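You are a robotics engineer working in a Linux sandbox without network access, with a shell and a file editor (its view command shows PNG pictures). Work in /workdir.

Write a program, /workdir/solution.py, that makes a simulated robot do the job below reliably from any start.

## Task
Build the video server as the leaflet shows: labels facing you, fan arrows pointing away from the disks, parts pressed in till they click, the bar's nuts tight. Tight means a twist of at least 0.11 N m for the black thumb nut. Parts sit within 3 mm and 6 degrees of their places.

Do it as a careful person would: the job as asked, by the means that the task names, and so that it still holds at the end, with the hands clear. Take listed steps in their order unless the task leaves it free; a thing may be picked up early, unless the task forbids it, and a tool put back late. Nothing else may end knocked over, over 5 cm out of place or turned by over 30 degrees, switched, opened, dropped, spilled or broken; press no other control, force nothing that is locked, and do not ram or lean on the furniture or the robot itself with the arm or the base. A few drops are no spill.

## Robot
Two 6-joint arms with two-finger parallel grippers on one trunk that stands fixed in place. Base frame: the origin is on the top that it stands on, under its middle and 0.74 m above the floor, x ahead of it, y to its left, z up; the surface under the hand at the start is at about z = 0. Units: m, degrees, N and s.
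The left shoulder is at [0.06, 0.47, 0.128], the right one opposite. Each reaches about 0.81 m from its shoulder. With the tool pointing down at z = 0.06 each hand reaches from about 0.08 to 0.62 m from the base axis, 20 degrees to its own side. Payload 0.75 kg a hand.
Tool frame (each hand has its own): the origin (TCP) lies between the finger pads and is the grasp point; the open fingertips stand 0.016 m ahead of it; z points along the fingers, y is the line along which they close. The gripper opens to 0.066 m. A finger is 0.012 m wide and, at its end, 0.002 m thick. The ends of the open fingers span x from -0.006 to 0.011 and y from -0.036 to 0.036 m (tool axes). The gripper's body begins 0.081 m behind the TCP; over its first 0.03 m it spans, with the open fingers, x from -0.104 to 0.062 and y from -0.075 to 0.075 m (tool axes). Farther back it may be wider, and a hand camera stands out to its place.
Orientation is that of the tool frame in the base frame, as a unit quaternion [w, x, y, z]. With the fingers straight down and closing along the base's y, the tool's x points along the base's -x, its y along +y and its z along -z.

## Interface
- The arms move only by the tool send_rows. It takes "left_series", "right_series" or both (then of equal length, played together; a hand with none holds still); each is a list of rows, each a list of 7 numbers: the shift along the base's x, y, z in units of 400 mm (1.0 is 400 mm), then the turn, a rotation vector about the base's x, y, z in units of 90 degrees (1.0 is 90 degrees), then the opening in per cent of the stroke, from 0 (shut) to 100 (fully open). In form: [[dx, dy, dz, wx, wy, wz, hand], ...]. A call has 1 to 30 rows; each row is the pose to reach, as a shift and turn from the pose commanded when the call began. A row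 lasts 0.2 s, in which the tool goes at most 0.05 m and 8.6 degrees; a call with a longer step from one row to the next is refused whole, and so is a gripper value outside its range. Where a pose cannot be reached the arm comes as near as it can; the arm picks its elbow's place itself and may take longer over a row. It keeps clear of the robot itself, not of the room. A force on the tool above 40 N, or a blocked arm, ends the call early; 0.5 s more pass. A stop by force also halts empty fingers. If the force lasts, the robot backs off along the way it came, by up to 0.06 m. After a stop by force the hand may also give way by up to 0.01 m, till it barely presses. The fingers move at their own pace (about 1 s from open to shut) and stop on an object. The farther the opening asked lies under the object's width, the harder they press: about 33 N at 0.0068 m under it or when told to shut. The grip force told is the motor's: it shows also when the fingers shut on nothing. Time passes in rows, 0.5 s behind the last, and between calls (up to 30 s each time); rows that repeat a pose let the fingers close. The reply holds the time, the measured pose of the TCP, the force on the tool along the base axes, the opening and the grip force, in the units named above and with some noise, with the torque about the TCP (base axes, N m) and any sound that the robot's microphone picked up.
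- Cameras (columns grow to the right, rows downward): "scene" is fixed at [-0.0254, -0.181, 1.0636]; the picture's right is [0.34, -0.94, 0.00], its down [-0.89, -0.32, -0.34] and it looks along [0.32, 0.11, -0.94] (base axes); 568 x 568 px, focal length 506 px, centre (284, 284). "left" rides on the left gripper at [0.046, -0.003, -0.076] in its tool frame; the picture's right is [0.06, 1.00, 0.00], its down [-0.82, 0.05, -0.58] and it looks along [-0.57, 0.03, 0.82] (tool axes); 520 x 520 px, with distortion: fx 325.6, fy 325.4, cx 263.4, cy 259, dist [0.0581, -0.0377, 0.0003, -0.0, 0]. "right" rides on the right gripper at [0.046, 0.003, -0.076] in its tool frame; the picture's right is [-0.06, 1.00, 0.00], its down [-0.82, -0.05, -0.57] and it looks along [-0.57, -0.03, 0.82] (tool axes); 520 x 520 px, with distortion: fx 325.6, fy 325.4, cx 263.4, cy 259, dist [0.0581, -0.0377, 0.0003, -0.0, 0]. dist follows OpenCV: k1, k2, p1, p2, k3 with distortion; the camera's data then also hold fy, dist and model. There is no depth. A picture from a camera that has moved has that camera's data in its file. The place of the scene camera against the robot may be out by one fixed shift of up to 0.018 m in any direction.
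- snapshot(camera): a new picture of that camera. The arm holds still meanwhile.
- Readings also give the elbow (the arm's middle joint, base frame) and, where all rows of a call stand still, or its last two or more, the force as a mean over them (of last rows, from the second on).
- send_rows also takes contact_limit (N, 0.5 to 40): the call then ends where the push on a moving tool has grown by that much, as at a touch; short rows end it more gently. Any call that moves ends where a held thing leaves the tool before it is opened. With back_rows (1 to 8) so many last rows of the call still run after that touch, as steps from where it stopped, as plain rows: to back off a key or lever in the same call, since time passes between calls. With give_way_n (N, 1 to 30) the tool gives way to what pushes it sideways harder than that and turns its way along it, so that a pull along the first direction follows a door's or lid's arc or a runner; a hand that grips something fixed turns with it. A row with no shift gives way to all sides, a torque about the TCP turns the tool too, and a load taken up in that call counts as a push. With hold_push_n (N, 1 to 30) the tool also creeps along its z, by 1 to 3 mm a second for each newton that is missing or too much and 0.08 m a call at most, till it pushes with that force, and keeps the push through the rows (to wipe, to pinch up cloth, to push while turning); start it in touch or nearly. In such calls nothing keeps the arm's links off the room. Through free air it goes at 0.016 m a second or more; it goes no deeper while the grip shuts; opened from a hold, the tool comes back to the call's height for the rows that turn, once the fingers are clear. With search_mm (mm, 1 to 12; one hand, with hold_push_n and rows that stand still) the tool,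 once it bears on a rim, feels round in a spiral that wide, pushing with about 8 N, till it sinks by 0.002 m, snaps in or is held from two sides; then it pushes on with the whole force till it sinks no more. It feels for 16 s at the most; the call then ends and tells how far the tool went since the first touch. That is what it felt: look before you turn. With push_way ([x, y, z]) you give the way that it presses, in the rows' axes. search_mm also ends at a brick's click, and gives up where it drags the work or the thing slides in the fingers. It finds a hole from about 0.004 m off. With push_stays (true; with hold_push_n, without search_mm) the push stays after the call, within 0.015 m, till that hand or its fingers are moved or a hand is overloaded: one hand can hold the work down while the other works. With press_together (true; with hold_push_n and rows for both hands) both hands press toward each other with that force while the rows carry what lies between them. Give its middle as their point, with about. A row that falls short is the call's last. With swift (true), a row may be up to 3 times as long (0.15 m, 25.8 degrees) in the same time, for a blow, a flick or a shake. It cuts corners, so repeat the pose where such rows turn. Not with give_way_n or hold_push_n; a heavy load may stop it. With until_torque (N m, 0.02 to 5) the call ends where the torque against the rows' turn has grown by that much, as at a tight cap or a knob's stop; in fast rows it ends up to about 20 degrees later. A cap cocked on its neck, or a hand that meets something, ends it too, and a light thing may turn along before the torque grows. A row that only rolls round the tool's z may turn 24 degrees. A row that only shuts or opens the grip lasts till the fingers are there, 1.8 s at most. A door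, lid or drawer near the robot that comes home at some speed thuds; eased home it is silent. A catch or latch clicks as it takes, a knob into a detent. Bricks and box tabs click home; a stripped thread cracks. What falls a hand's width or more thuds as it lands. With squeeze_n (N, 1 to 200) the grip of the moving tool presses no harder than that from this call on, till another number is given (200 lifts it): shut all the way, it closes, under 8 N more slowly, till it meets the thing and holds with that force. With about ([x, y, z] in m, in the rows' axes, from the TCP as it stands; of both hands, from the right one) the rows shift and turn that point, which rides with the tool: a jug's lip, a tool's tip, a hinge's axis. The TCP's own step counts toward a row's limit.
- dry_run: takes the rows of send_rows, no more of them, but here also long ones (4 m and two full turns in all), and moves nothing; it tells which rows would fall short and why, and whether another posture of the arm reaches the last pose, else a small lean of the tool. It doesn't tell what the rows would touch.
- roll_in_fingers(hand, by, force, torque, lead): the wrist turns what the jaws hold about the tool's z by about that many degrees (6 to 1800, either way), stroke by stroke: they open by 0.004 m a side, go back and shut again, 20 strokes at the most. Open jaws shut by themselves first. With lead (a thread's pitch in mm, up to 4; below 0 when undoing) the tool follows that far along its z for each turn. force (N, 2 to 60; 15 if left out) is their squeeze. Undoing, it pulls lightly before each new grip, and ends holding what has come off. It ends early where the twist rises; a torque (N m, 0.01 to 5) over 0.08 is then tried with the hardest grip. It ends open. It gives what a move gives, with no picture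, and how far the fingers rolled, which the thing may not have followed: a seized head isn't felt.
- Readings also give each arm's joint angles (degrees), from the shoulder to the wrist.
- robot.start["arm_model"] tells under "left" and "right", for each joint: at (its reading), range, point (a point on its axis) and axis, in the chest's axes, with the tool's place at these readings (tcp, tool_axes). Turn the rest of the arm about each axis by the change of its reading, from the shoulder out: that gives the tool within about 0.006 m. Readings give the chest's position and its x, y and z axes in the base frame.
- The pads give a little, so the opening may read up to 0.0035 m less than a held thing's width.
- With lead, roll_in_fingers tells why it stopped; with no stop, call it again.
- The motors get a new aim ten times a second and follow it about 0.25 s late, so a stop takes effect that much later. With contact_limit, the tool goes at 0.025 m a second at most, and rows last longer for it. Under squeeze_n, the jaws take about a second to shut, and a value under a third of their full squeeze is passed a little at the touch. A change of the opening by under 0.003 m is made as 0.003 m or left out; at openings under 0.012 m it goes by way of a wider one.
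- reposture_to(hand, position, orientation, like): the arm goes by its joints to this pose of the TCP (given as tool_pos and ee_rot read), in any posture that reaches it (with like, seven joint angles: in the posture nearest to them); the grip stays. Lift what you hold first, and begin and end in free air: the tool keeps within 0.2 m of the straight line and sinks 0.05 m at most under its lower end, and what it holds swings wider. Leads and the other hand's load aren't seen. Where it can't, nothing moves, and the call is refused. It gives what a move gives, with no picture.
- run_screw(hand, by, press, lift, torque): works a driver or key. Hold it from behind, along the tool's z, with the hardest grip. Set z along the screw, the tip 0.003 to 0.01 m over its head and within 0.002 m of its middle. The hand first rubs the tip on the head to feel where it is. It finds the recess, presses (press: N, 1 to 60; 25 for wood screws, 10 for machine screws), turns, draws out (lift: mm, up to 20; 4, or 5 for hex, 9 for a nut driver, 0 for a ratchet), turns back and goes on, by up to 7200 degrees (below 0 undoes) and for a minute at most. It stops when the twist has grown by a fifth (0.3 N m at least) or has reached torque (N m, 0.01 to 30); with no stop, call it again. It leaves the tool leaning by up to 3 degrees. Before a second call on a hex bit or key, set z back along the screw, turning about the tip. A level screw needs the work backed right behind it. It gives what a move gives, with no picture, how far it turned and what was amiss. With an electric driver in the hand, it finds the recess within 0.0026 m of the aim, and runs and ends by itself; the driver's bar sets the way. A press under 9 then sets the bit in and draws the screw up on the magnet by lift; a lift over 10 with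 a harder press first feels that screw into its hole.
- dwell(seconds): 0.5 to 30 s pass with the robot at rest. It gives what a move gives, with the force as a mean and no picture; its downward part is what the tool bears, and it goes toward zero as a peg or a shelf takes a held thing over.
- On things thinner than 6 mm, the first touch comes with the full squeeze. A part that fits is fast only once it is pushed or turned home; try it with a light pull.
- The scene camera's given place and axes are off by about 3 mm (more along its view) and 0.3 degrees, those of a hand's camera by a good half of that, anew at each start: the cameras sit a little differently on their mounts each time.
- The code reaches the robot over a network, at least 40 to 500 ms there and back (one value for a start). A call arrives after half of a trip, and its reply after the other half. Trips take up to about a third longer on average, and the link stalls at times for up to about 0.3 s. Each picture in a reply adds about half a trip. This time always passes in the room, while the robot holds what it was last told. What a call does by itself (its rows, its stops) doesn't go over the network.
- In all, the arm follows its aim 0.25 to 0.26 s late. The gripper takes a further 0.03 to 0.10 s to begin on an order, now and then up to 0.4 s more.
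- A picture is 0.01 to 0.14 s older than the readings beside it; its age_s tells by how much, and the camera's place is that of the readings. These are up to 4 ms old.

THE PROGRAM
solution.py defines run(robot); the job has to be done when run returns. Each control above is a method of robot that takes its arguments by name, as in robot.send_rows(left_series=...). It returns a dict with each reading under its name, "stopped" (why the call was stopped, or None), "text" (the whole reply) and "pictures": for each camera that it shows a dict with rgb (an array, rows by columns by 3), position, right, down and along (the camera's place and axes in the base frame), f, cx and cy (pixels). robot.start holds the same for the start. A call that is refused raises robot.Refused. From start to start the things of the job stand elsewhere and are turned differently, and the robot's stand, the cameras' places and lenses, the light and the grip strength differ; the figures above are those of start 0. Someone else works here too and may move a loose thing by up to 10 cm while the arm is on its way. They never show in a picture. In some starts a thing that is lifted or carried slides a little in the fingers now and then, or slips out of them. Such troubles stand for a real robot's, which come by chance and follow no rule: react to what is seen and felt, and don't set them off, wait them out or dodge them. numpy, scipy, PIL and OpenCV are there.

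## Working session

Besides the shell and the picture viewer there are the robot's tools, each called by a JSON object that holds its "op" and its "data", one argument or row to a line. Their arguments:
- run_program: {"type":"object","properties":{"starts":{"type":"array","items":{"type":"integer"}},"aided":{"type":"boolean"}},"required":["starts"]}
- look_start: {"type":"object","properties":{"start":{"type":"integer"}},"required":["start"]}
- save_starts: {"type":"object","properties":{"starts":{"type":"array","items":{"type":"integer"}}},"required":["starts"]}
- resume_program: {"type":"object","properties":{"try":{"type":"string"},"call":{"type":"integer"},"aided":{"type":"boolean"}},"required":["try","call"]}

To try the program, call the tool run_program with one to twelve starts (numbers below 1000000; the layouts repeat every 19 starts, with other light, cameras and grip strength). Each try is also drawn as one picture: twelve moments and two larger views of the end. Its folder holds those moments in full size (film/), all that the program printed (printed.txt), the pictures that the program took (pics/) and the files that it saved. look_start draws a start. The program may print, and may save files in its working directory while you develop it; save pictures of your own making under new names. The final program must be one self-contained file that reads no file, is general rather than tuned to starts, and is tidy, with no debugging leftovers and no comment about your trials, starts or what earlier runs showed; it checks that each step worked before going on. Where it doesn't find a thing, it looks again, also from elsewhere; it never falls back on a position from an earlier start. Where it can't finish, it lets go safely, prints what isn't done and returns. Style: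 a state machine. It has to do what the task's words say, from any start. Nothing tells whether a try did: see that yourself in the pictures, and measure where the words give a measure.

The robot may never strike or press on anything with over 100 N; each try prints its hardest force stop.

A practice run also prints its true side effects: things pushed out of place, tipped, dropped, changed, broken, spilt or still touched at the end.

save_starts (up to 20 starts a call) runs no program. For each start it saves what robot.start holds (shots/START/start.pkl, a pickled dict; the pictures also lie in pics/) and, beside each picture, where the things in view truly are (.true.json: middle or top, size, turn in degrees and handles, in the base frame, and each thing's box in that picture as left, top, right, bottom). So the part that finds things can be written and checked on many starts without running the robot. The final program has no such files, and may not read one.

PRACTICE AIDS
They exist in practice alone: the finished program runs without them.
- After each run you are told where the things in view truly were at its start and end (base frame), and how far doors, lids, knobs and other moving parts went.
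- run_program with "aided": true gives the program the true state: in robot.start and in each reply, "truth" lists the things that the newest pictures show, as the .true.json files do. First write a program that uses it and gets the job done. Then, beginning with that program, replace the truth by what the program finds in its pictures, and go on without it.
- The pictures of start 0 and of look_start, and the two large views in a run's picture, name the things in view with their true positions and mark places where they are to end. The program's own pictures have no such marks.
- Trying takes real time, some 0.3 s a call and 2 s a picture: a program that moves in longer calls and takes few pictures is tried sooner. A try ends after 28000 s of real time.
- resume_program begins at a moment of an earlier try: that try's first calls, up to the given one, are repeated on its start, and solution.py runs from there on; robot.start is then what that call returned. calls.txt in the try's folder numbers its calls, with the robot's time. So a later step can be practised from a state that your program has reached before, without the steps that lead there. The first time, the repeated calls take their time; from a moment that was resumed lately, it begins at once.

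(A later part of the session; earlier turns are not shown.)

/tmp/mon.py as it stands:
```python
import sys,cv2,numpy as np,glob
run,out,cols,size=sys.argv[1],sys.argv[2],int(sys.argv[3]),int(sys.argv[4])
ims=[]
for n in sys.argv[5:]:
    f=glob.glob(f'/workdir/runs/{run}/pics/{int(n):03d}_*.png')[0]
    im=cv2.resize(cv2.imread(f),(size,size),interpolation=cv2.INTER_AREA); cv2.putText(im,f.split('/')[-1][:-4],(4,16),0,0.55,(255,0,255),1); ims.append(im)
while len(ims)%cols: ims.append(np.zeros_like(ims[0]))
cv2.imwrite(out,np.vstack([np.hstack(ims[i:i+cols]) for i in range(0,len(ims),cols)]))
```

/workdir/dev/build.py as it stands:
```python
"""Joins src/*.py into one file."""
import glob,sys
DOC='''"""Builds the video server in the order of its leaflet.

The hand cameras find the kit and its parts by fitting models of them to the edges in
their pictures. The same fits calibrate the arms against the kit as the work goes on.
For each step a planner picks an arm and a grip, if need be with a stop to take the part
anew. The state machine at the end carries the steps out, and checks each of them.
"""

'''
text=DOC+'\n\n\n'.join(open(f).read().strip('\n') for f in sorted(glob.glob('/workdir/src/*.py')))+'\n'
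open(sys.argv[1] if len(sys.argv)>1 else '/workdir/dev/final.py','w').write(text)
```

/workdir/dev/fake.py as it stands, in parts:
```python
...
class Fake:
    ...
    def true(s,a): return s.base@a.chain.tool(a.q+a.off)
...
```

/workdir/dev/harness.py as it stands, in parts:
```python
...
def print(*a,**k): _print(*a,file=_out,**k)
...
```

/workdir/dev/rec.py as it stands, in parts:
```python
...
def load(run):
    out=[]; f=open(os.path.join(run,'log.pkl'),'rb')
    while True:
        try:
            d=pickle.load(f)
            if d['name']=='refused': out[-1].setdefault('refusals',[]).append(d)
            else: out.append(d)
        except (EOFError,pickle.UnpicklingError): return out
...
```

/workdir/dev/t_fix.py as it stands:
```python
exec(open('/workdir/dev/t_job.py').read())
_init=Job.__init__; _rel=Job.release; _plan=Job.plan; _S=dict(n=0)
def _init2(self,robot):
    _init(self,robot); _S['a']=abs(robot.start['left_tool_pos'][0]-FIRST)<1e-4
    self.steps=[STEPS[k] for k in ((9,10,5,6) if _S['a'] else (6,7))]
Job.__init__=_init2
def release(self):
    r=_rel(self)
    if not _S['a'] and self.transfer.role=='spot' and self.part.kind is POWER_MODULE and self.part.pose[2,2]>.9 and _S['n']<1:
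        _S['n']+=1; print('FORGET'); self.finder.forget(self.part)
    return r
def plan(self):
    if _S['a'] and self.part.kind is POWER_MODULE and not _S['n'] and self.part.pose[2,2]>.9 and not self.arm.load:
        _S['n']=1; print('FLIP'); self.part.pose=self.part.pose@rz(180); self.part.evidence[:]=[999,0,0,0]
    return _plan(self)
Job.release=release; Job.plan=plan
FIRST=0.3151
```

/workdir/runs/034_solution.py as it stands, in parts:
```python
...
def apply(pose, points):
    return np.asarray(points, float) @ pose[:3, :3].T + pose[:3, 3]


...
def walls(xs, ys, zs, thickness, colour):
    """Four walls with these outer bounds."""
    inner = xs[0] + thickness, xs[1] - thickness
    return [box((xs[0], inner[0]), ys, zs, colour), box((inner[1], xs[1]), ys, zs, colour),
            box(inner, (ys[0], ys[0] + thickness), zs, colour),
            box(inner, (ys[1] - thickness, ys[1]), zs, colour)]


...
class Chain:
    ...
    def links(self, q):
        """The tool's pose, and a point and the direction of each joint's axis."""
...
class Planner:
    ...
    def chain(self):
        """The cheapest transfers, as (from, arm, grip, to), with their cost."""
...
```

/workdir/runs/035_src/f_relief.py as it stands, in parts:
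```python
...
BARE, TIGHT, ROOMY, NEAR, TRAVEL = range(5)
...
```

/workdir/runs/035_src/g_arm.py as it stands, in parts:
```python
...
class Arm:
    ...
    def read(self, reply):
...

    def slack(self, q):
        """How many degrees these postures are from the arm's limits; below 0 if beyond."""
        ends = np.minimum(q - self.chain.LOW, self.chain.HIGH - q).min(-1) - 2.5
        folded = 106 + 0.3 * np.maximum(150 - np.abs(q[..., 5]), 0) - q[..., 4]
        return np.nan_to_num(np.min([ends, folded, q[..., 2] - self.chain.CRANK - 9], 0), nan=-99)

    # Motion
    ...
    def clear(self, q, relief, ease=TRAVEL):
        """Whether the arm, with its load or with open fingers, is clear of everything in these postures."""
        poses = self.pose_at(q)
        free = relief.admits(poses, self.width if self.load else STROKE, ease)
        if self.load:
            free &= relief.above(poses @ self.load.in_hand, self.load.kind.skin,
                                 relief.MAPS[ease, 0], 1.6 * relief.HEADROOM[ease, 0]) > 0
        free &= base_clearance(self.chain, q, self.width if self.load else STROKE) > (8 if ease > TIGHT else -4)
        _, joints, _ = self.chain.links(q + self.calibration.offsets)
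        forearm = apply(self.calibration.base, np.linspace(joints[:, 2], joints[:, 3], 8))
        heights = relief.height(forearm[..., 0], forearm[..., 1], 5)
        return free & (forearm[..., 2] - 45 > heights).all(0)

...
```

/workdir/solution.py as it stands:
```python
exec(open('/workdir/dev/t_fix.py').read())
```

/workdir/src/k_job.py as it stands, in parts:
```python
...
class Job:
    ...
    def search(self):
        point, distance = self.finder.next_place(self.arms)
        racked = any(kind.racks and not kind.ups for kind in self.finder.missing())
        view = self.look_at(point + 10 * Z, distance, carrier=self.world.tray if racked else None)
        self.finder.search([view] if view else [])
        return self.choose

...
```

```bash
cd /workdir && python - <<'E'
def ed(f,a,b):
    t=open(f).read(); assert t.count(a)==1,(f,a,t.count(a)); open(f,'w').write(t.replace(a,b))
ed('src/g_arm.py','''    def slack(self, q):
''','''    def wall_gap(self, q):
        """How far the upper arm keeps from the side wall, which it nears as it leans back."""
        waist, lean = rad(np.moveaxis(q + self.calibration.offsets, -1, 0)[:2])
        shoulder = apply(inv(self.world.walls.pose) @ self.calibration.base, self.chain.shoulder)
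        return shoulder[1] + self.chain.UPPER * np.sin(lean) * np.sin(self.chain.sign * waist) - 8

    def slack(self, q):
''')
ed('src/g_arm.py','''        return np.nan_to_num(np.min([ends, folded, q[..., 2] - self.chain.CRANK - 9], 0), nan=-99)
''','''        stretched = q[..., 2] - self.chain.CRANK - 9
        return np.nan_to_num(np.min([ends, folded, stretched, self.wall_gap(q) / 3], 0), nan=-99)
''')
ed('src/g_arm.py','''        _, joints, _ = self.chain.links(q + self.calibration.offsets)
''','''        free &= self.wall_gap(q) > (14 if ease > TIGHT else 0)
        _, joints, _ = self.chain.links(q + self.calibration.offsets)
''')
E
cat > /tmp/o5.py <<'E'
import glob,json,re,numpy as np
R=[]
for f in sorted(glob.glob('/workdir/runs/0[123]*/out.txt')):
    st=int(f.split('start')[1].split('/')[0])
    T=[t for g in glob.glob(f'/workdir/shots/{st%19}/pics/*.true.json') for t in json.load(open(g))['things'] if t['name']=='disk clamp bar']
    wall=T[0]['centre'][1]*1e3-205-585
    for l in open(f):
        m=re.search(r'plan +(.*) right w.* q (\[\[.*\]\])',l)
        if m:
            for q in eval(m[2]): R.append((round(-470-wall+306*np.sin(np.radians(q[1]))*np.sin(np.radians(q[0]))-8),f[14:-8],st%19,m[1],q))
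for r in sorted(R)[:12]: print(r)
E
python /tmp/o5.py; cat dev/fake_run.py | head -30; grep -n "BARE, \|TRAVEL =" src/f_relief.py
```

```text
(-5, '036_start9504', 4, 'power module', [35, -28, 145, -3, 48, -5])
(40, '030_start99', 4, 'push pin', [44, -10, 144, 0, 45, -21])
(41, '018_start32', 13, 'push pin', [29, -14, 150, 3, 30, -14])
(46, '012_start3', 3, 'power module', [55, -7, 149, 84, 35, -119])
(48, '020_start73', 16, 'push pin', [52, -19, 154, -18, 45, 2])
(51, '012_start3', 3, 'power module', [55, -6, 149, 84, 35, -120])
(55, '036_start9504', 4, 'power module', [16, -15, 148, 2, 45, -15])
(56, '020_start70', 13, 'memory module', [51, -5, 136, -4, 49, -37])
(56, '020_start72', 15, 'memory module', [51, -5, 136, -3, 48, -38])
(57, '020_start74', 17, 'memory module', [50, -5, 136, -1, 49, -35])
(57, '023_start74', 17, 'memory module', [49, -5, 136, -1, 49, -36])
(57, '023_start81', 5, 'memory module', [47, -5, 136, 2, 51, -43])
import sys,time,traceback
exec(open('/workdir/dev/lib.py').read()); exec(open('/workdir/dev/fake.py').read()); exec(open('/workdir/dev/devjob.py').read())
instrument(Job,lambda j:j.arm.robot.t)
for s in map(int,sys.argv[1:]):
    print('=== start',s); R=Fake(s); t0=time.process_time(); job=Job(R); import os; job.steps=job.steps[int(os.environ.get("SKIP",0)):int(os.environ.get("UPTO",99))]
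    try: job.run()
    except Exception: print(traceback.format_exc())
    print('=== end',s,'sim %.0f cpu %.0f rss %.0f done %d setbacks %d'%(R.t,time.process_time()-t0-R.cpu,rss(),len(R.done),job.setbacks))
5:BARE, TIGHT, ROOMY, NEAR, TRAVEL = range(5)
34:JAW_TRAVEL = np.vstack([np.sign(FINGER_OUTLINE * Y) / 2, 0 * BODY_OUTLINE])
```

```bash
cd /workdir && mkdir -p /tmp/fk && cd /tmp/fk && (UPTO=3 timeout 170 python -u /workdir/dev/fake_run.py 4 13 > a.txt 2>&1 & SKIP=6 UPTO=10 timeout 170 python -u /workdir/dev/fake_run.py 4 5 > b.txt 2>&1; wait); grep -hE "===|Trouble|Error|is in|Not done" a.txt b.txt; cd /workdir; python dev/build.py /workdir/solution.py; python /tmp/unused.py 2>&1 | tail -3; awk 'length>120' solution.py | wc -l; python -c "import ast;ast.parse(open('solution.py').read())"; wc -l solution.py
```

```text
=== start 4
The heat sink is in.
The push pin is in.
The push pin is in.
=== end 4 sim 159 cpu 13 rss 226 done 3 setbacks 0
=== start 13
The heat sink is in.
The push pin is in.
The push pin is in.
=== end 13 sim 202 cpu 14 rss 228 done 3 setbacks 0
=== start 4
The power module is in.
The case fan is in.
The case fan is in.
The red disk is in.
=== end 4 sim 272 cpu 19 rss 572 done 4 setbacks 0
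=== start 5
Trouble in grasp: the fingers have missed the power module
Trouble in grasp: the fingers have missed the power module
Trouble in grasp: the fingers have missed the power module
Trouble in grasp: the fingers have missed the power module
The power module is in.
The case fan is in.
The case fan is in.
The red disk is in.
=== end 5 sim 375 cpu 24 rss 572 done 4 setbacks 0
unused []
2581 lines
0
2580 solution.py
```

```bash
cd /tmp/fk && sed -n '/=== start 5/,$p' b.txt | grep -v "^      [a-z]* [a-z]* .*share" | cut -c1-200 | head -40; grep -n "def .*grip\|def close\|width" /workdir/dev/fake.py | cut -c1-220 | head
```

```text
=== start 5
   0   49.0 cpu 10.2 l survey   missing {'push pin': 1}
   0   54.9 cpu  0.3 r search   missing {'push pin': 1} at [ 256. -540.]
   0   57.6 cpu  0.3 r search   missing {'push pin': 1} at [ -16. -530.]
   0   62.9 cpu  0.3 l search   missing {'push pin': 1} at [-64. 460.]
   0   69.0 cpu  0.3 r search   missing {'push pin': 1} at [-194.  -88.]
   0   75.9 cpu  0.2 l search   missing {'push pin': 1} at [294. 444.]
   0   82.0 cpu  0.4 r search   missing {'push pin': 1} at [-224. -282.]
   0   87.7 cpu  0.3 l search   missing {'push pin': 1} at [-96. 298.]
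   0   90.4 cpu  0.3 l search   missing {'push pin': 1} at [-194.   56.]
   0   90.4 cpu  0.9 l plan     power module right w46 ->spot [-200. -240.   46.] cost 34.5 tilt 45/45 q [[38, 4, 146, 28, 73, -159], [89, 21, 103, -2, 103, -2]]
   0  100.1 cpu  0.3 r approach power module [-211.1 -352.9   13. ] up [ 1. -0. -0.] share 1.00 ev [   0.  -83.  -37. -121.]
   FAKE: hand in something by 21.0 at [-173. -355.   26.]
   FAKE: power module put down, moves 0.2 mm 0.2 deg
   0  104.2 cpu  0.0 r grasp    width 54.0 miss [-0.  -0.2 -0.2 -8.5  0.3  8.5]
Trouble in grasp: the fingers have missed the power module
   0  106.8 cpu  0.0 r recover  
   0  110.9 cpu  0.3 r examine  power module [-210.3 -354.8   13. ] up [ 1. -0.  0.] share 1.00 ev [  47.  -86.  -37. -168.]
   0  110.9 cpu  0.8 r plan     power module right w46 ->spot [-200. -240.   46.] cost 42.0 tilt 45/45 q [[38, 4, 146, 28, 73, -159], [89, 21, 103, -2, 103, -2]]
   0  115.0 cpu  0.2 r approach power module [-210.4 -354.8   13. ] up [ 1.  0. -0.] share 1.00 ev [  47. -127.  -37. -201.]
   FAKE: power module put down, moves 0.2 mm 0.0 deg
   0  120.0 cpu  0.0 r grasp    width 54.0 miss [-0.3 -0.1 -0.5 -8.5  0.3  8.5]
Trouble in grasp: the fingers have missed the power module
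   0  122.6 cpu  0.0 r recover  
   0  126.7 cpu  0.3 r examine  power module [-210.2 -356.5   12.9] up [ 1.  0. -0.] share 1.00 ev [  93. -131.  -37. -248.]
   0  126.7 cpu  0.8 r plan     power module right w46 ->spot [-200. -240.   46.] cost 49.6 tilt 45/45 q [[38, 4, 146, 28, 73, -160], [89, 21, 103, -2, 103, -2]]
   0  130.8 cpu  0.2 r approach power module [-210.2 -356.5   13. ] up [ 1.  0. -0.] share 1.00 ev [  93. -172.  -37. -281.]
   FAKE: hand in something by 21.2 at [-172. -358.   26.]
   FAKE: power module put down, moves 0.1 mm 0.1 deg
   0  135.7 cpu  0.0 r grasp    width 54.0 miss [ 0.  -0.1 -0.5 -8.5  0.3  8.5]
Trouble in grasp: the fingers have missed the power module
   0  138.3 cpu  0.0 r recover  
   0  142.4 cpu  0.3 r examine  power module [-209.8 -358.3   13. ] up [ 1.  0. -0.] share 1.00 ev [ 140. -176.  -37. -328.]
   0  142.4 cpu  0.9 r plan     power module right w46 ->spot [-200. -240.   13.] cost 54.4 tilt 30/30 q [[44, -7, 150, 24, 63, 29], [83, 22, 109, 4, 82, 6]]
   0  147.9 cpu  0.3 r approach power module [-209.8 -358.3   13. ] up [1. 0. 0.] share 1.00 ev [ 140. -240.  -37. -393.]
   FAKE: hand in something by 20.6 at [-169. -360.   24.]
   FAKE: power module put down, moves 0.1 mm 0.0 deg
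   0  153.7 cpu  0.0 r grasp    width 54.0 miss [ -0.3  -0.2  -0.5 -10.5   0.5   6. ]
Trouble in grasp: the fingers have missed the power module
   0  156.5 cpu  0.0 r recover  
55:            T=a.chain.tool(a.q); x,y,z,w=Rotation.from_matrix(T[:3,:3]).as_quat(); r[side+'_tool_pos']=list(T[:3,3]/1000); r[side+'_ee_rot']=[w,x,y,z]; r[side+'_width']=(a.w-.6*(a.held is not None))/1000
```

```bash
cd /workdir && cp solution.py runs/037_solution.py && rm -rf runs/037_src && cp -r src runs/037_src; for b in 00 01 02 03; do for d in runs/${b}[0-9]_start*; do n=$(echo $d | cut -c6-8); echo $n; done; done | uniq -c | awk '$1>4' | head; for d in runs/020_start* runs/023_start*; do echo $d $(stat -c %y $d/solution.py | cut -c12-19) $(stat -c %y $d/out.txt | cut -c12-19) $(wc -l < $d/calls.txt); done
```

```text
      6 006
      6 007
      6 009
      6 012
      8 019
      6 020
runs/020_start68 09:36:25 10:29:07 1160
runs/020_start70 09:36:03 10:43:06 1568
runs/020_start72 09:35:14 12:41:47 3121
runs/020_start73 09:35:13 10:07:26 761
runs/020_start74 09:35:13 10:39:25 1668
runs/020_start75 09:35:13 10:15:49 984
runs/023_start74 13:40:58 14:12:17 772
runs/023_start81 13:40:53 13:54:17 364
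runs/023_start84 13:40:54 14:04:38 509
runs/023_start85 13:40:57 14:17:57 789
```

```bash
cd /workdir && for d in runs/019_start*; do echo $d $(stat -c %y $d/solution.py | cut -c12-19) $(stat -c %y $d/out.txt | cut -c12-19) $(wc -l < $d/calls.txt) $(tail -1 $d/printed.txt | cut -c1-80); done; free -m; cat /sys/fs/cgroup/memory.max 2>/dev/null; grep -h "^END" runs/02[89]*/out.txt runs/030*/out.txt; df -h /workdir | tail -1
```

```text
runs/019_start49 09:23:19 09:24:52 43 left 16 setbacks 0 cpu 11 rss 202
runs/019_start50 09:21:57 09:24:10 46 left 16 setbacks 0 cpu 15 rss 206
runs/019_start51 09:22:51 09:27:51 117 left 16 setbacks 0 cpu 34 rss 217
runs/019_start52 09:21:58 09:23:21 38 left 16 setbacks 0 cpu 13 rss 200
runs/019_start53 09:22:52 09:24:15 38 left 16 setbacks 0 cpu 10 rss 204
runs/019_start54 09:22:03 09:25:44 89 left 16 setbacks 0 cpu 30 rss 209
runs/019_start55 09:22:01 09:23:39 38 left 16 setbacks 0 cpu 12 rss 203
runs/019_start56 09:22:49 09:24:04 38 left 16 setbacks 0 cpu 9 rss 202
               total        used        free      shared  buff/cache   available
Mem:            3984         342        3315          13         573        3641
Swap:              0           0           0
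END left 0 setbacks 0 cpu 51 rss 590
END left 0 setbacks 0 cpu 39 rss 501
END left 0 setbacks 0 cpu 42 rss 558
END left 0 setbacks 0 cpu 51 rss 494
END left 0 setbacks 0 cpu 50 rss 477
END left 0 setbacks 0 cpu 43 rss 469
END left 0 setbacks 0 cpu 53 rss 461
END left 0 setbacks 0 cpu 51 rss 464
END left 0 setbacks 0 cpu 40 rss 532
END left 0 setbacks 0 cpu 45 rss 461
END left 0 setbacks 0 cpu 44 rss 461
END left 0 setbacks 0 cpu 51 rss 491
/dev/vda        252G  8.1G   74G  10% /
```

{"op": "run_program", "data": {
  "starts": [11401,11404,11405,11406,11407,11410]
}}

```text
start 11401: the program ran to its end; ended at 1227 s after 754 calls; force stops 0; side effects: none; picture: runs/037_start11401/film.png
truly, at the start (base frame, m): disk clamp bar middle [0.345, 0.185, 0.02], turned -90.0 degrees; heat sink middle [0.465, -0.225, 0.022], turned -90.0 degrees; red disk drive middle [0.33, 0.285, 0.046], turned -90.0 degrees; yellow disk drive middle [0.42, 0.285, 0.046], turned -90.0 degrees; green disk drive middle [0.285, 0.285, 0.046], turned -90.0 degrees; blue disk drive middle [0.375, 0.285, 0.046], turned -90.0 degrees; black thumb nut middle [0.495, 0.284, 0.014], turned 5.0 degrees; case fan middle [0.28, -0.225, 0.038], turned -90.0 degrees; push pin middle [0.456, -0.151, 0.015], turned -34.0 degrees; black thumb nut middle [0.249, 0.327, 0.014], turned -69.0 degrees; case fan middle [0.37, -0.225, 0.038], turned -90.0 degrees; push pin middle [0.557, -0.278, 0.007], turned -51.0 degrees; memory module middle [0.28, -0.325, 0.023], turned -90.0 degrees; memory module middle [0.322, -0.325, 0.023], turned -90.0 degrees; camera power card middle [0.367, -0.33, 0.034], turned -90.0 degrees; power module middle [0.401, -0.384, 0.021], turned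 -89.0 degrees
truly, at the end (base frame, m): disk clamp bar middle [0.334, 0.064, 0.096], turned -90.0 degrees; heat sink middle [0.271, -0.11, 0.034], turned -90.0 degrees; red disk drive middle [0.281, 0.064, 0.055], turned -90.0 degrees; yellow disk drive middle [0.317, 0.064, 0.055], turned -90.0 degrees; green disk drive middle [0.353, 0.064, 0.055], turned -90.0 degrees; blue disk drive middle [0.389, 0.064, 0.055], turned -90.0 degrees; black thumb nut middle [0.419, 0.064, 0.105], turned 93.0 degrees; case fan middle [0.293, -0.026, 0.045], turned -90.0 degrees; push pin middle [0.271, -0.146, 0.03], turned 77.0 degrees; black thumb nut middle [0.251, 0.064, 0.105], turned 24.0 degrees; case fan middle [0.377, -0.026, 0.045], turned -90.0 degrees; push pin middle [0.271, -0.074, 0.03], turned 151.0 degrees; memory module middle [0.347, -0.11, 0.033], turned -90.0 degrees; memory module middle [0.318, -0.11, 0.033], turned -90.0 degrees; camera power card middle [0.377, -0.11, 0.044], turned -90.0 degrees; power module middle [0.412, -0.11, 0.041], turned -90.0 degrees
The heat sink is in.
The push pin is in.
The push pin is in.
The memory module is in.
The memory module is in.
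The camera power card is in.
The power module is in.
The case fan is in.
The case fan is in.
The red disk is in.
The yellow disk is in.
The green disk is in.
The blue disk is in.
The disk clamp bar is in.
The thumb nut is in.
The thumb nut is in.

start 11404: the program ran to its end; ended at 1238 s after 917 calls; force stops 0; side effects: none; picture: runs/037_start11404/film.png
truly, at the start (base frame, m): disk clamp bar middle [0.345, 0.235, 0.02], turned -90.0 degrees; heat sink middle [0.465, -0.175, 0.022], turned -90.0 degrees; red disk drive middle [0.33, 0.335, 0.046], turned -90.0 degrees; yellow disk drive middle [0.419, 0.335, 0.047], turned -90.0 degrees; green disk drive middle [0.285, 0.335, 0.046], turned -90.0 degrees; blue disk drive middle [0.375, 0.335, 0.047], turned -90.0 degrees; black thumb nut middle [0.584, 0.301, 0.006], turned 130.0 degrees; case fan middle [0.534, -0.224, 0.018], turned 0.0 degrees; push pin middle [0.222, -0.325, 0.015], turned -25.0 degrees; black thumb nut middle [0.467, 0.089, 0.014], turned 132.0 degrees; case fan middle [0.37, -0.175, 0.038], turned -90.0 degrees; memory module middle [0.28, -0.275, 0.023], turned -90.0 degrees; memory module middle [0.322, -0.275, 0.023], turned -90.0 degrees; camera power card middle [0.367, -0.28, 0.034], turned -90.0 degrees; power module middle [0.243, -0.418, 0.013], turned -151.0 degrees; video server chassis middle [0.335, 0.033, 0.058], turned -90.0 degrees
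truly, at the end (base frame, m): disk clamp bar middle [0.347, 0.234, 0.02], turned -90.0 degrees; heat sink middle [0.272, -0.06, 0.034], turned -90.0 degrees; red disk drive middle [0.282, 0.114, 0.056], turned -90.0 degrees; yellow disk drive middle [0.318, 0.113, 0.056], turned -90.0 degrees; green disk drive middle [0.354, 0.113, 0.056], turned -90.0 degrees; black thumb nut middle [0.584, 0.301, 0.006], turned 130.0 degrees; case fan middle [0.294, 0.024, 0.045], turned -90.0 degrees; push pin middle [0.272, -0.096, 0.03], turned -71.0 degrees; black thumb nut middle [0.469, 0.088, 0.014], turned 132.0 degrees; case fan middle [0.378, 0.023, 0.045], turned -90.0 degrees; push pin middle [0.272, -0.024, 0.03], turned 146.0 degrees; memory module middle [0.347, -0.061, 0.033], turned -90.0 degrees; memory module middle [0.32, -0.06, 0.034], turned -90.0 degrees; camera power card middle [0.377, -0.061, 0.044], turned -90.0 degrees; power module middle [0.413, -0.061, 0.041], turned -90.0 degrees; yellow cloth middle [0.337, 0.497, 0.019], its own corners [[0.226, 0.512, 0.005], [0.267, 0.485, 0.001], [0.4, 0.439, 0.001], [0.393, 0.596, 0.002]], 23% lying open
The heat sink is in.
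The push pin is in.
The push pin is in.
The memory module is in.
The memory module is in.
The camera power card is in.
Trouble in grasp: the fingers did not get round the power module
The power module is in.
The case fan is in.
Trouble in insert: the case fan does not go in
The case fan is in.
The red disk is in.
The yellow disk is in.
The green disk is in.
Trouble in carry: the arm was stopped: stopped in row 7 (left hand): the held thing left the tool; the commanded pose is now the measured one
The blue disk was not found.
Not done: the blue disk.
Not done: the disk clamp bar.
Not done: the thumb nut.
Not done: the thumb nut.

start 11405: the program ran to its end; ended at 974 s after 748 calls; force stops 0; side effects: none; picture: runs/037_start11405/film.png
truly, at the start (base frame, m): disk clamp bar middle [0.295, 0.235, 0.02], turned -90.0 degrees; heat sink middle [0.415, -0.175, 0.022], turned -90.0 degrees; red disk drive middle [0.28, 0.335, 0.046], turned -90.0 degrees; yellow disk drive middle [0.37, 0.335, 0.046], turned -90.0 degrees; green disk drive middle [0.235, 0.335, 0.046], turned -90.0 degrees; blue disk drive middle [0.325, 0.335, 0.046], turned -90.0 degrees; black thumb nut middle [0.493, 0.331, 0.006], turned 143.0 degrees; case fan middle [0.322, -0.383, 0.017], turned -90.0 degrees; push pin middle [0.419, -0.028, 0.015], turned -98.0 degrees; black thumb nut middle [0.529, 0.291, 0.006], turned -83.0 degrees; case fan middle [0.537, -0.252, 0.013], turned -99.0 degrees; push pin middle [0.468, -0.337, 0.007], turned 15.0 degrees; memory module middle [0.23, -0.275, 0.023], turned -90.0 degrees; power module middle [0.074, -0.323, 0.013], turned -2.0 degrees; video server chassis middle [0.285, 0.033, 0.058], turned -90.0 degrees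; video server kit board middle [0.305, 0.03, 0.017], turned -90.0 degrees
truly, at the end (base frame, m): disk clamp bar middle [0.284, 0.114, 0.096], turned -90.0 degrees; heat sink middle [0.221, -0.059, 0.034], turned -90.0 degrees; red disk drive middle [0.231, 0.114, 0.055], turned -90.0 degrees; yellow disk drive middle [0.267, 0.114, 0.055], turned -90.0 degrees; green disk drive middle [0.303, 0.114, 0.055], turned -90.0 degrees; blue disk drive middle [0.339, 0.114, 0.055], turned -90.0 degrees; black thumb nut middle [0.201, 0.114, 0.105], turned -154.0 degrees; case fan middle [0.243, 0.024, 0.045], turned -90.0 degrees; push pin middle [0.221, -0.096, 0.03], turned 36.0 degrees; black thumb nut middle [0.369, 0.114, 0.105], turned 85.0 degrees; case fan middle [0.327, 0.024, 0.045], turned -90.0 degrees; push pin middle [0.221, -0.024, 0.03], turned 89.0 degrees; memory module middle [0.297, -0.06, 0.033], turned -90.0 degrees; memory module middle [0.269, -0.06, 0.033], turned -90.0 degrees; camera power card middle [0.327, -0.06, 0.044], turned -90.0 degrees; power module middle [0.362, -0.06, 0.04], turned -90.0 degrees
The heat sink is in.
The push pin is in.
The push pin is in.
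The memory module is in.
The memory module is in.
The camera power card is in.
The power module is in.
The case fan is in.
The case fan is in.
The red disk is in.
The yellow disk is in.
The green disk is in.
The blue disk is in.
The disk clamp bar is in.
The thumb nut is in.
The thumb nut is in.

start 11406: the program ran to its end; ended at 1108 s after 763 calls; force stops 0; side effects: none; picture: runs/037_start11406/film.png
truly, at the start (base frame, m): disk clamp bar middle [0.345, 0.185, 0.02], turned -90.0 degrees; heat sink middle [0.465, -0.225, 0.022], turned -90.0 degrees; red disk drive middle [0.33, 0.285, 0.046], turned -90.0 degrees; yellow disk drive middle [0.42, 0.285, 0.046], turned -90.0 degrees; green disk drive middle [0.285, 0.285, 0.046], turned -90.0 degrees; blue disk drive middle [0.375, 0.285, 0.046], turned -90.0 degrees; black thumb nut middle [0.476, 0.16, 0.014], turned -13.0 degrees; case fan middle [0.596, -0.385, 0.013], turned -29.0 degrees; push pin middle [0.615, -0.298, 0.007], turned 15.0 degrees; black thumb nut middle [0.58, 0.339, 0.006], turned 140.0 degrees; case fan middle [0.216, -0.433, 0.017], turned -90.0 degrees; push pin middle [0.484, -0.12, 0.015], turned -160.0 degrees; memory module middle [0.28, -0.325, 0.023], turned -90.0 degrees; memory module middle [0.322, -0.325, 0.023], turned -90.0 degrees; camera power card middle [0.367, -0.33, 0.034], turned -90.0 degrees; power module middle [0.461, -0.396, 0.021], turned 10.0 degrees
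truly, at the end (base frame, m): disk clamp bar middle [0.334, 0.065, 0.096], turned -90.0 degrees; heat sink middle [0.271, -0.11, 0.034], turned -90.0 degrees; red disk drive middle [0.281, 0.064, 0.055], turned -90.0 degrees; yellow disk drive middle [0.317, 0.064, 0.055], turned -90.0 degrees; green disk drive middle [0.353, 0.064, 0.055], turned -90.0 degrees; blue disk drive middle [0.389, 0.064, 0.055], turned -90.0 degrees; black thumb nut middle [0.251, 0.064, 0.105], turned 40.0 degrees; case fan middle [0.377, -0.026, 0.045], turned -90.0 degrees; push pin middle [0.271, -0.074, 0.031], turned 151.0 degrees; black thumb nut middle [0.419, 0.064, 0.105], turned -113.0 degrees; case fan middle [0.293, -0.026, 0.045], turned -90.0 degrees; memory module middle [0.347, -0.11, 0.033], turned -90.0 degrees; memory module middle [0.319, -0.11, 0.033], turned -90.0 degrees; camera power card middle [0.376, -0.11, 0.044], turned -90.0 degrees; power module middle [0.412, -0.11, 0.041], turned -90.0 degrees; yellow cloth middle [0.337, 0.447, 0.019], its own corners [[0.226, 0.462, 0.005], [0.267, 0.435, 0.001], [0.4, 0.389, 0.001], [0.393, 0.546, 0.002]], 23% lying open
Trouble in carry: the arm was stopped: stopped in row 7 (right hand): the held thing left the tool; the commanded pose is now the measured one
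The heat sink is in.
The push pin is in.
The push pin is in.
The memory module is in.
The memory module is in.
The camera power card is in.
The power module is in.
The case fan is in.
The case fan is in.
The red disk is in.
The yellow disk is in.
The green disk is in.
Trouble in carry: the arm was stopped: stopped in row 5 (left hand): the held thing left the tool; the commanded pose is now the measured one
The blue disk is in.
The disk clamp bar is in.
The thumb nut is in.
The thumb nut is in.

start 11407: the program ran to its end; ended at 1063 s after 791 calls; force stops 0; side effects: none; picture: runs/037_start11407/film.png
truly, at the start (base frame, m): disk clamp bar middle [0.345, 0.235, 0.02], turned -90.0 degrees; heat sink middle [0.483, -0.175, 0.022], turned -94.0 degrees; red disk drive middle [0.33, 0.335, 0.046], turned -90.0 degrees; yellow disk drive middle [0.42, 0.335, 0.046], turned -90.0 degrees; green disk drive middle [0.285, 0.335, 0.046], turned -90.0 degrees; blue disk drive middle [0.375, 0.335, 0.046], turned -90.0 degrees; black thumb nut middle [0.599, 0.304, 0.006], turned -10.0 degrees; case fan middle [0.214, -0.346, 0.021], turned -129.0 degrees; push pin middle [0.431, -0.381, 0.007], turned 156.0 degrees; black thumb nut middle [0.503, 0.238, 0.014], turned -176.0 degrees; case fan middle [0.473, 0.092, 0.021], turned -166.0 degrees; push pin middle [0.301, -0.389, 0.007], turned -27.0 degrees; memory module middle [0.28, -0.275, 0.023], turned -90.0 degrees; memory module middle [0.322, -0.275, 0.023], turned -90.0 degrees; camera power card middle [0.367, -0.28, 0.034], turned -90.0 degrees; power module middle [0.619, -0.237, 0.013], turned 96.0 degrees
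truly, at the end (base frame, m): disk clamp bar middle [0.335, 0.114, 0.096], turned -90.0 degrees; heat sink middle [0.271, -0.06, 0.034], turned -89.0 degrees; red disk drive middle [0.281, 0.114, 0.055], turned -90.0 degrees; yellow disk drive middle [0.317, 0.114, 0.055], turned -90.0 degrees; green disk drive middle [0.353, 0.114, 0.055], turned -90.0 degrees; blue disk drive middle [0.389, 0.114, 0.055], turned -90.0 degrees; black thumb nut middle [0.419, 0.114, 0.105], turned -60.0 degrees; case fan middle [0.293, 0.024, 0.045], turned -90.0 degrees; push pin middle [0.271, -0.024, 0.03], turned 147.0 degrees; black thumb nut middle [0.251, 0.114, 0.105], turned -110.0 degrees; case fan middle [0.377, 0.024, 0.045], turned -90.0 degrees; push pin middle [0.271, -0.096, 0.03], turned -119.0 degrees; memory module middle [0.347, -0.06, 0.033], turned -90.0 degrees; memory module middle [0.319, -0.06, 0.033], turned -90.0 degrees; camera power card middle [0.376, -0.06, 0.044], turned -90.0 degrees; power module middle [0.412, -0.06, 0.04], turned -90.0 degrees
The heat sink is in.
The push pin is in.
The push pin is in.
The memory module is in.
The memory module is in.
The camera power card is in.
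The power module is in.
The case fan is in.
The case fan is in.
The red disk is in.
The yellow disk is in.
The green disk is in.
The blue disk is in.
The disk clamp bar is in.
The thumb nut is in.
The thumb nut is in.

start 11410: the program ran to its end; ended at 982 s after 749 calls; force stops 0; side effects: none; picture: runs/037_start11410/film.png
truly, at the start (base frame, m): disk clamp bar middle [0.345, 0.185, 0.02], turned -90.0 degrees; heat sink middle [0.486, -0.164, 0.022], turned -91.0 degrees; red disk drive middle [0.33, 0.285, 0.046], turned -90.0 degrees; yellow disk drive middle [0.42, 0.285, 0.046], turned -90.0 degrees; green disk drive middle [0.285, 0.285, 0.046], turned -90.0 degrees; blue disk drive middle [0.375, 0.285, 0.046], turned -90.0 degrees; black thumb nut middle [0.586, 0.24, 0.006], turned 134.0 degrees; case fan middle [0.28, -0.225, 0.038], turned -90.0 degrees; push pin middle [0.434, -0.344, 0.015], turned -36.0 degrees; case fan middle [0.257, -0.409, 0.019], turned -90.0 degrees; push pin middle [0.435, -0.288, 0.015], turned 110.0 degrees; memory module middle [0.28, -0.325, 0.023], turned -90.0 degrees; memory module middle [0.322, -0.325, 0.023], turned -90.0 degrees; camera power card middle [0.367, -0.33, 0.034], turned -90.0 degrees; power module middle [0.46, -0.437, 0.017], turned -151.0 degrees; video server chassis middle [0.335, -0.017, 0.058], turned -90.0 degrees
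truly, at the end (base frame, m): disk clamp bar middle [0.335, 0.064, 0.096], turned -90.0 degrees; heat sink middle [0.271, -0.11, 0.034], turned -90.0 degrees; red disk drive middle [0.281, 0.064, 0.055], turned -90.0 degrees; yellow disk drive middle [0.317, 0.064, 0.055], turned -90.0 degrees; green disk drive middle [0.353, 0.064, 0.055], turned -90.0 degrees; blue disk drive middle [0.389, 0.064, 0.055], turned -90.0 degrees; black thumb nut middle [0.419, 0.064, 0.105], turned 109.0 degrees; case fan middle [0.377, -0.026, 0.045], turned -90.0 degrees; push pin middle [0.271, -0.074, 0.03], turned 158.0 degrees; black thumb nut middle [0.251, 0.064, 0.105], turned 39.0 degrees; case fan middle [0.293, -0.026, 0.045], turned -90.0 degrees; memory module middle [0.347, -0.11, 0.033], turned -90.0 degrees; memory module middle [0.319, -0.11, 0.033], turned -90.0 degrees; camera power card middle [0.377, -0.11, 0.044], turned -90.0 degrees; power module middle [0.412, -0.11, 0.04], turned -90.0 degrees
The heat sink is in.
The push pin is in.
The push pin is in.
The memory module is in.
The memory module is in.
The camera power card is in.
The power module is in.
The case fan is in.
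The case fan is in.
The red disk is in.
The yellow disk is in.
The green disk is in.
The blue disk is in.
The disk clamp bar is in.
The thumb nut is in.
The thumb nut is in.
```

```bash
cd /workdir; ls runs/037_start11404/pics/*left.png | sed 's/.*\///; s/_left.png//' | tr '\n' ' '; python - <<'E'
import cv2
im=cv2.imread('/workdir/runs/037_start11404/film.png'); cv2.imwrite('/workdir/v/b.png',cv2.resize(im[600:,100:540],None,fx=2,fy=2,interpolation=cv2.INTER_CUBIC))
E
L=$(ls runs/037_start11404/pics/*left.png | sed 's/.*\///; s/_left.png//' | awk '$1>100' | head -24 | tail -16); python /tmp/mon.py 037_start11404 v/a.png 4 400 $L
```

```text
000 031 033 036 038 040 043 045 641 648 661 663 670 706 708 715 733 735 746 748 750 752 754 761 767 769 775 785 788 790 792 794 800 806 813 819 827 833 840 842 844 850 852 858 864 875 885 887 889 891 893 900 906 908 920 922 928 935 937 945 951 953 959 962 968 970 
```

View /workdir/v/a.png

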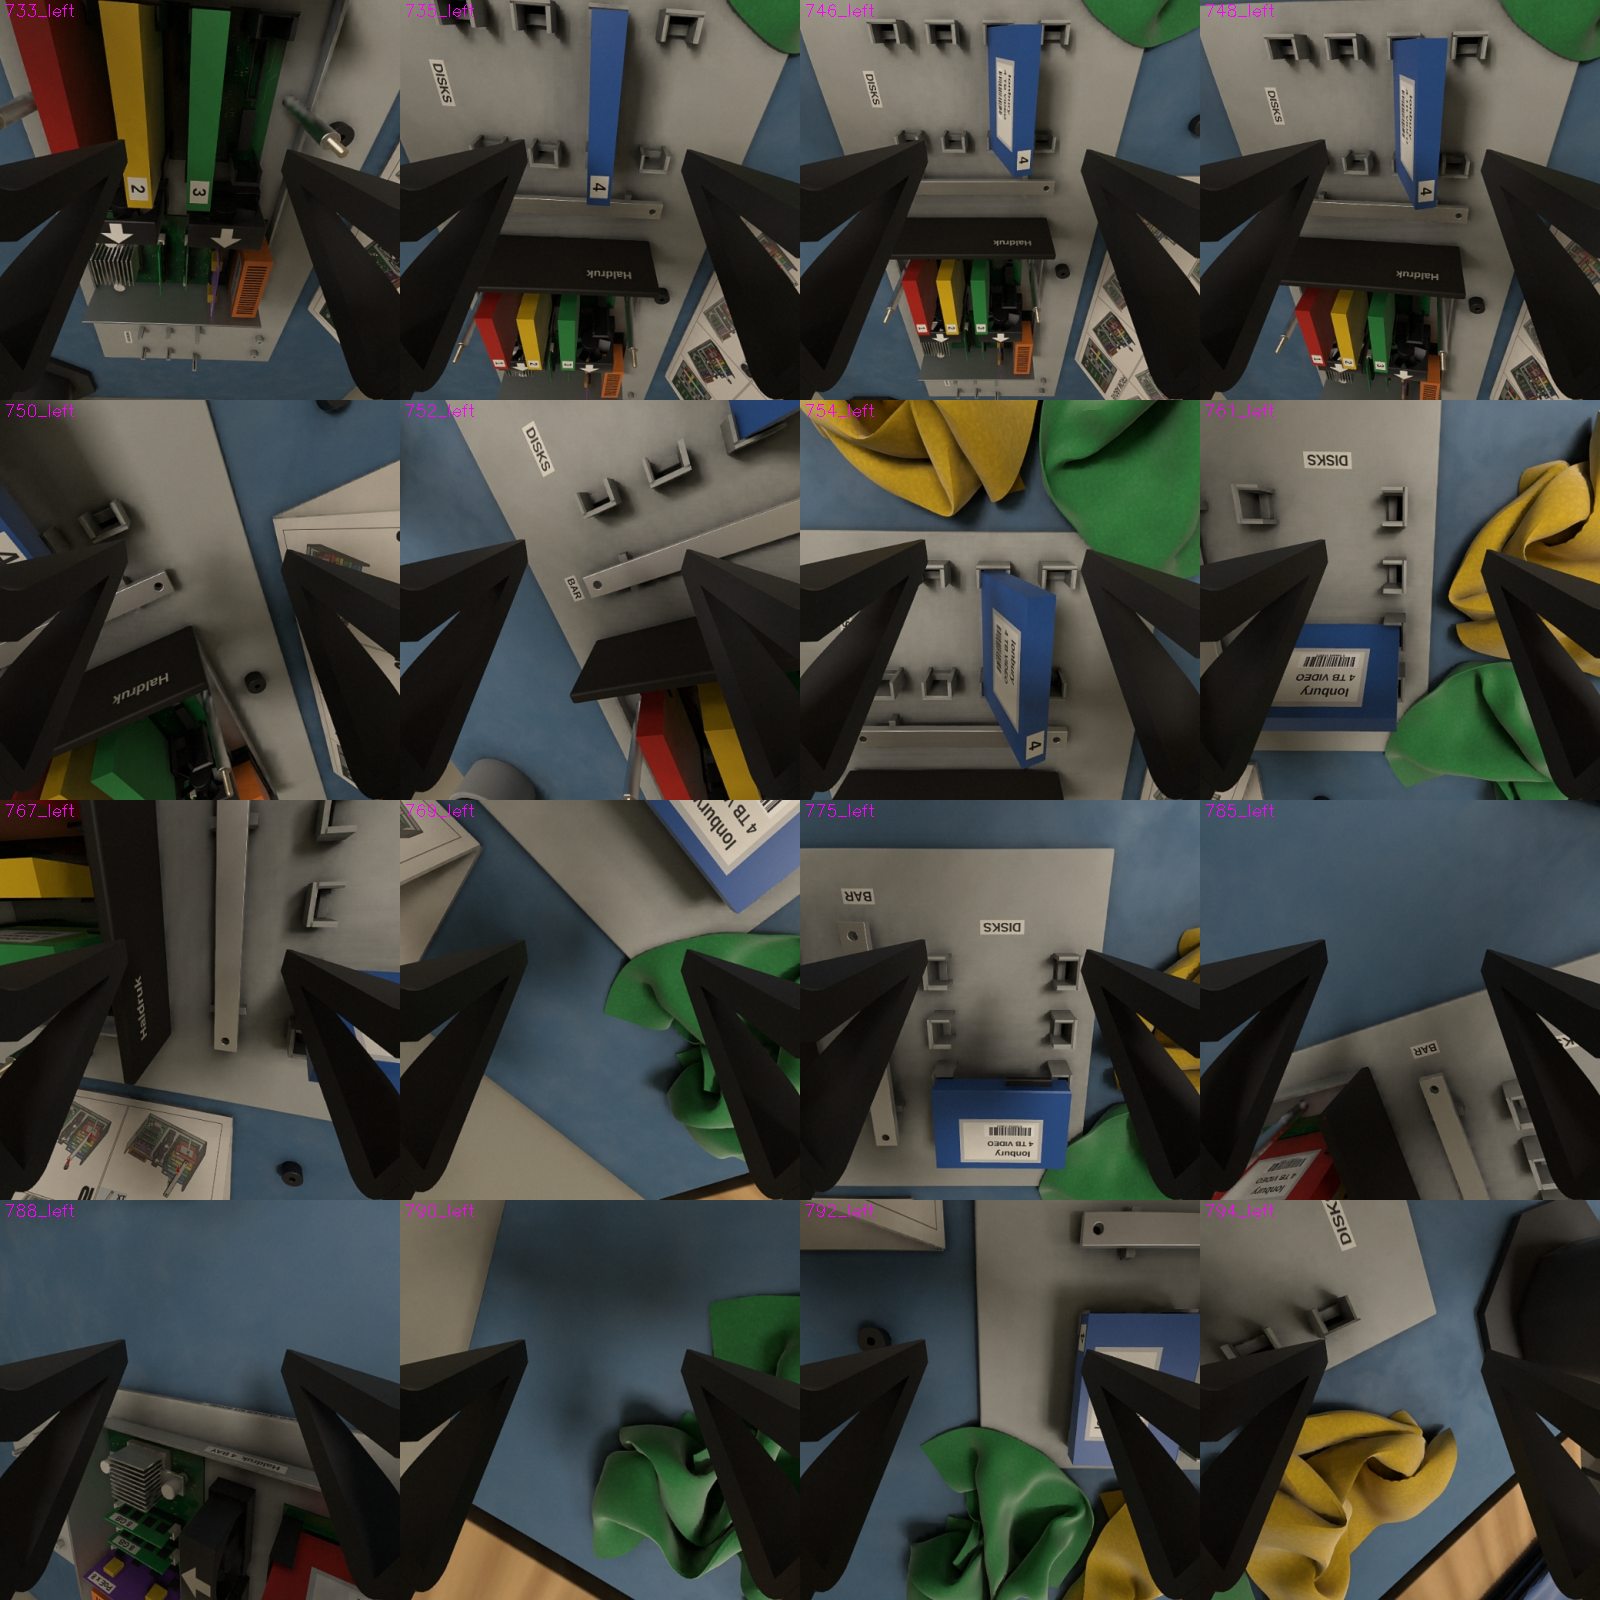

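View /workdir/v/b.png

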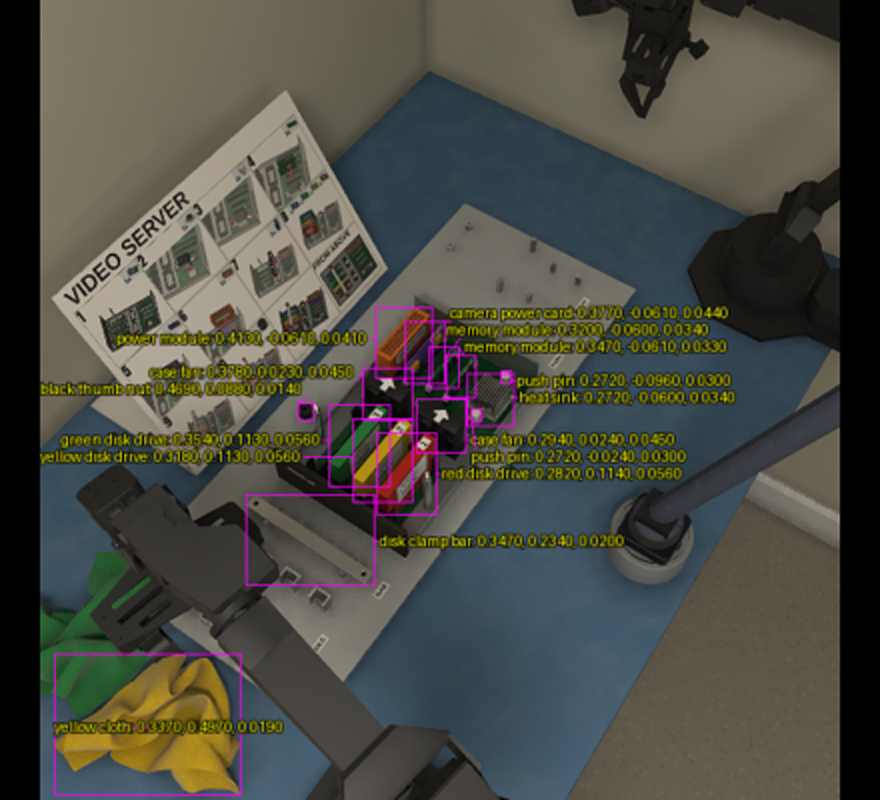

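```bash
cd /workdir; cmp solution.py runs/037_solution.py && echo same; wc -l solution.py; ls src; ls runs | tail -8; free -m
```

```text
same
2580 solution.py
a_math.py
b_solids.py
c_models.py
d_vision.py
e_kinematics.py
f_relief.py
g_arm.py
h_kinds.py
i_finding.py
j_planning.py
k_job.py
037_solution.py
037_src
037_start11401
037_start11404
037_start11405
037_start11406
037_start11407
037_start11410
               total        used        free      shared  buff/cache   available
Mem:            3984         394        3491          13         348        3589
Swap:              0           0           0
```

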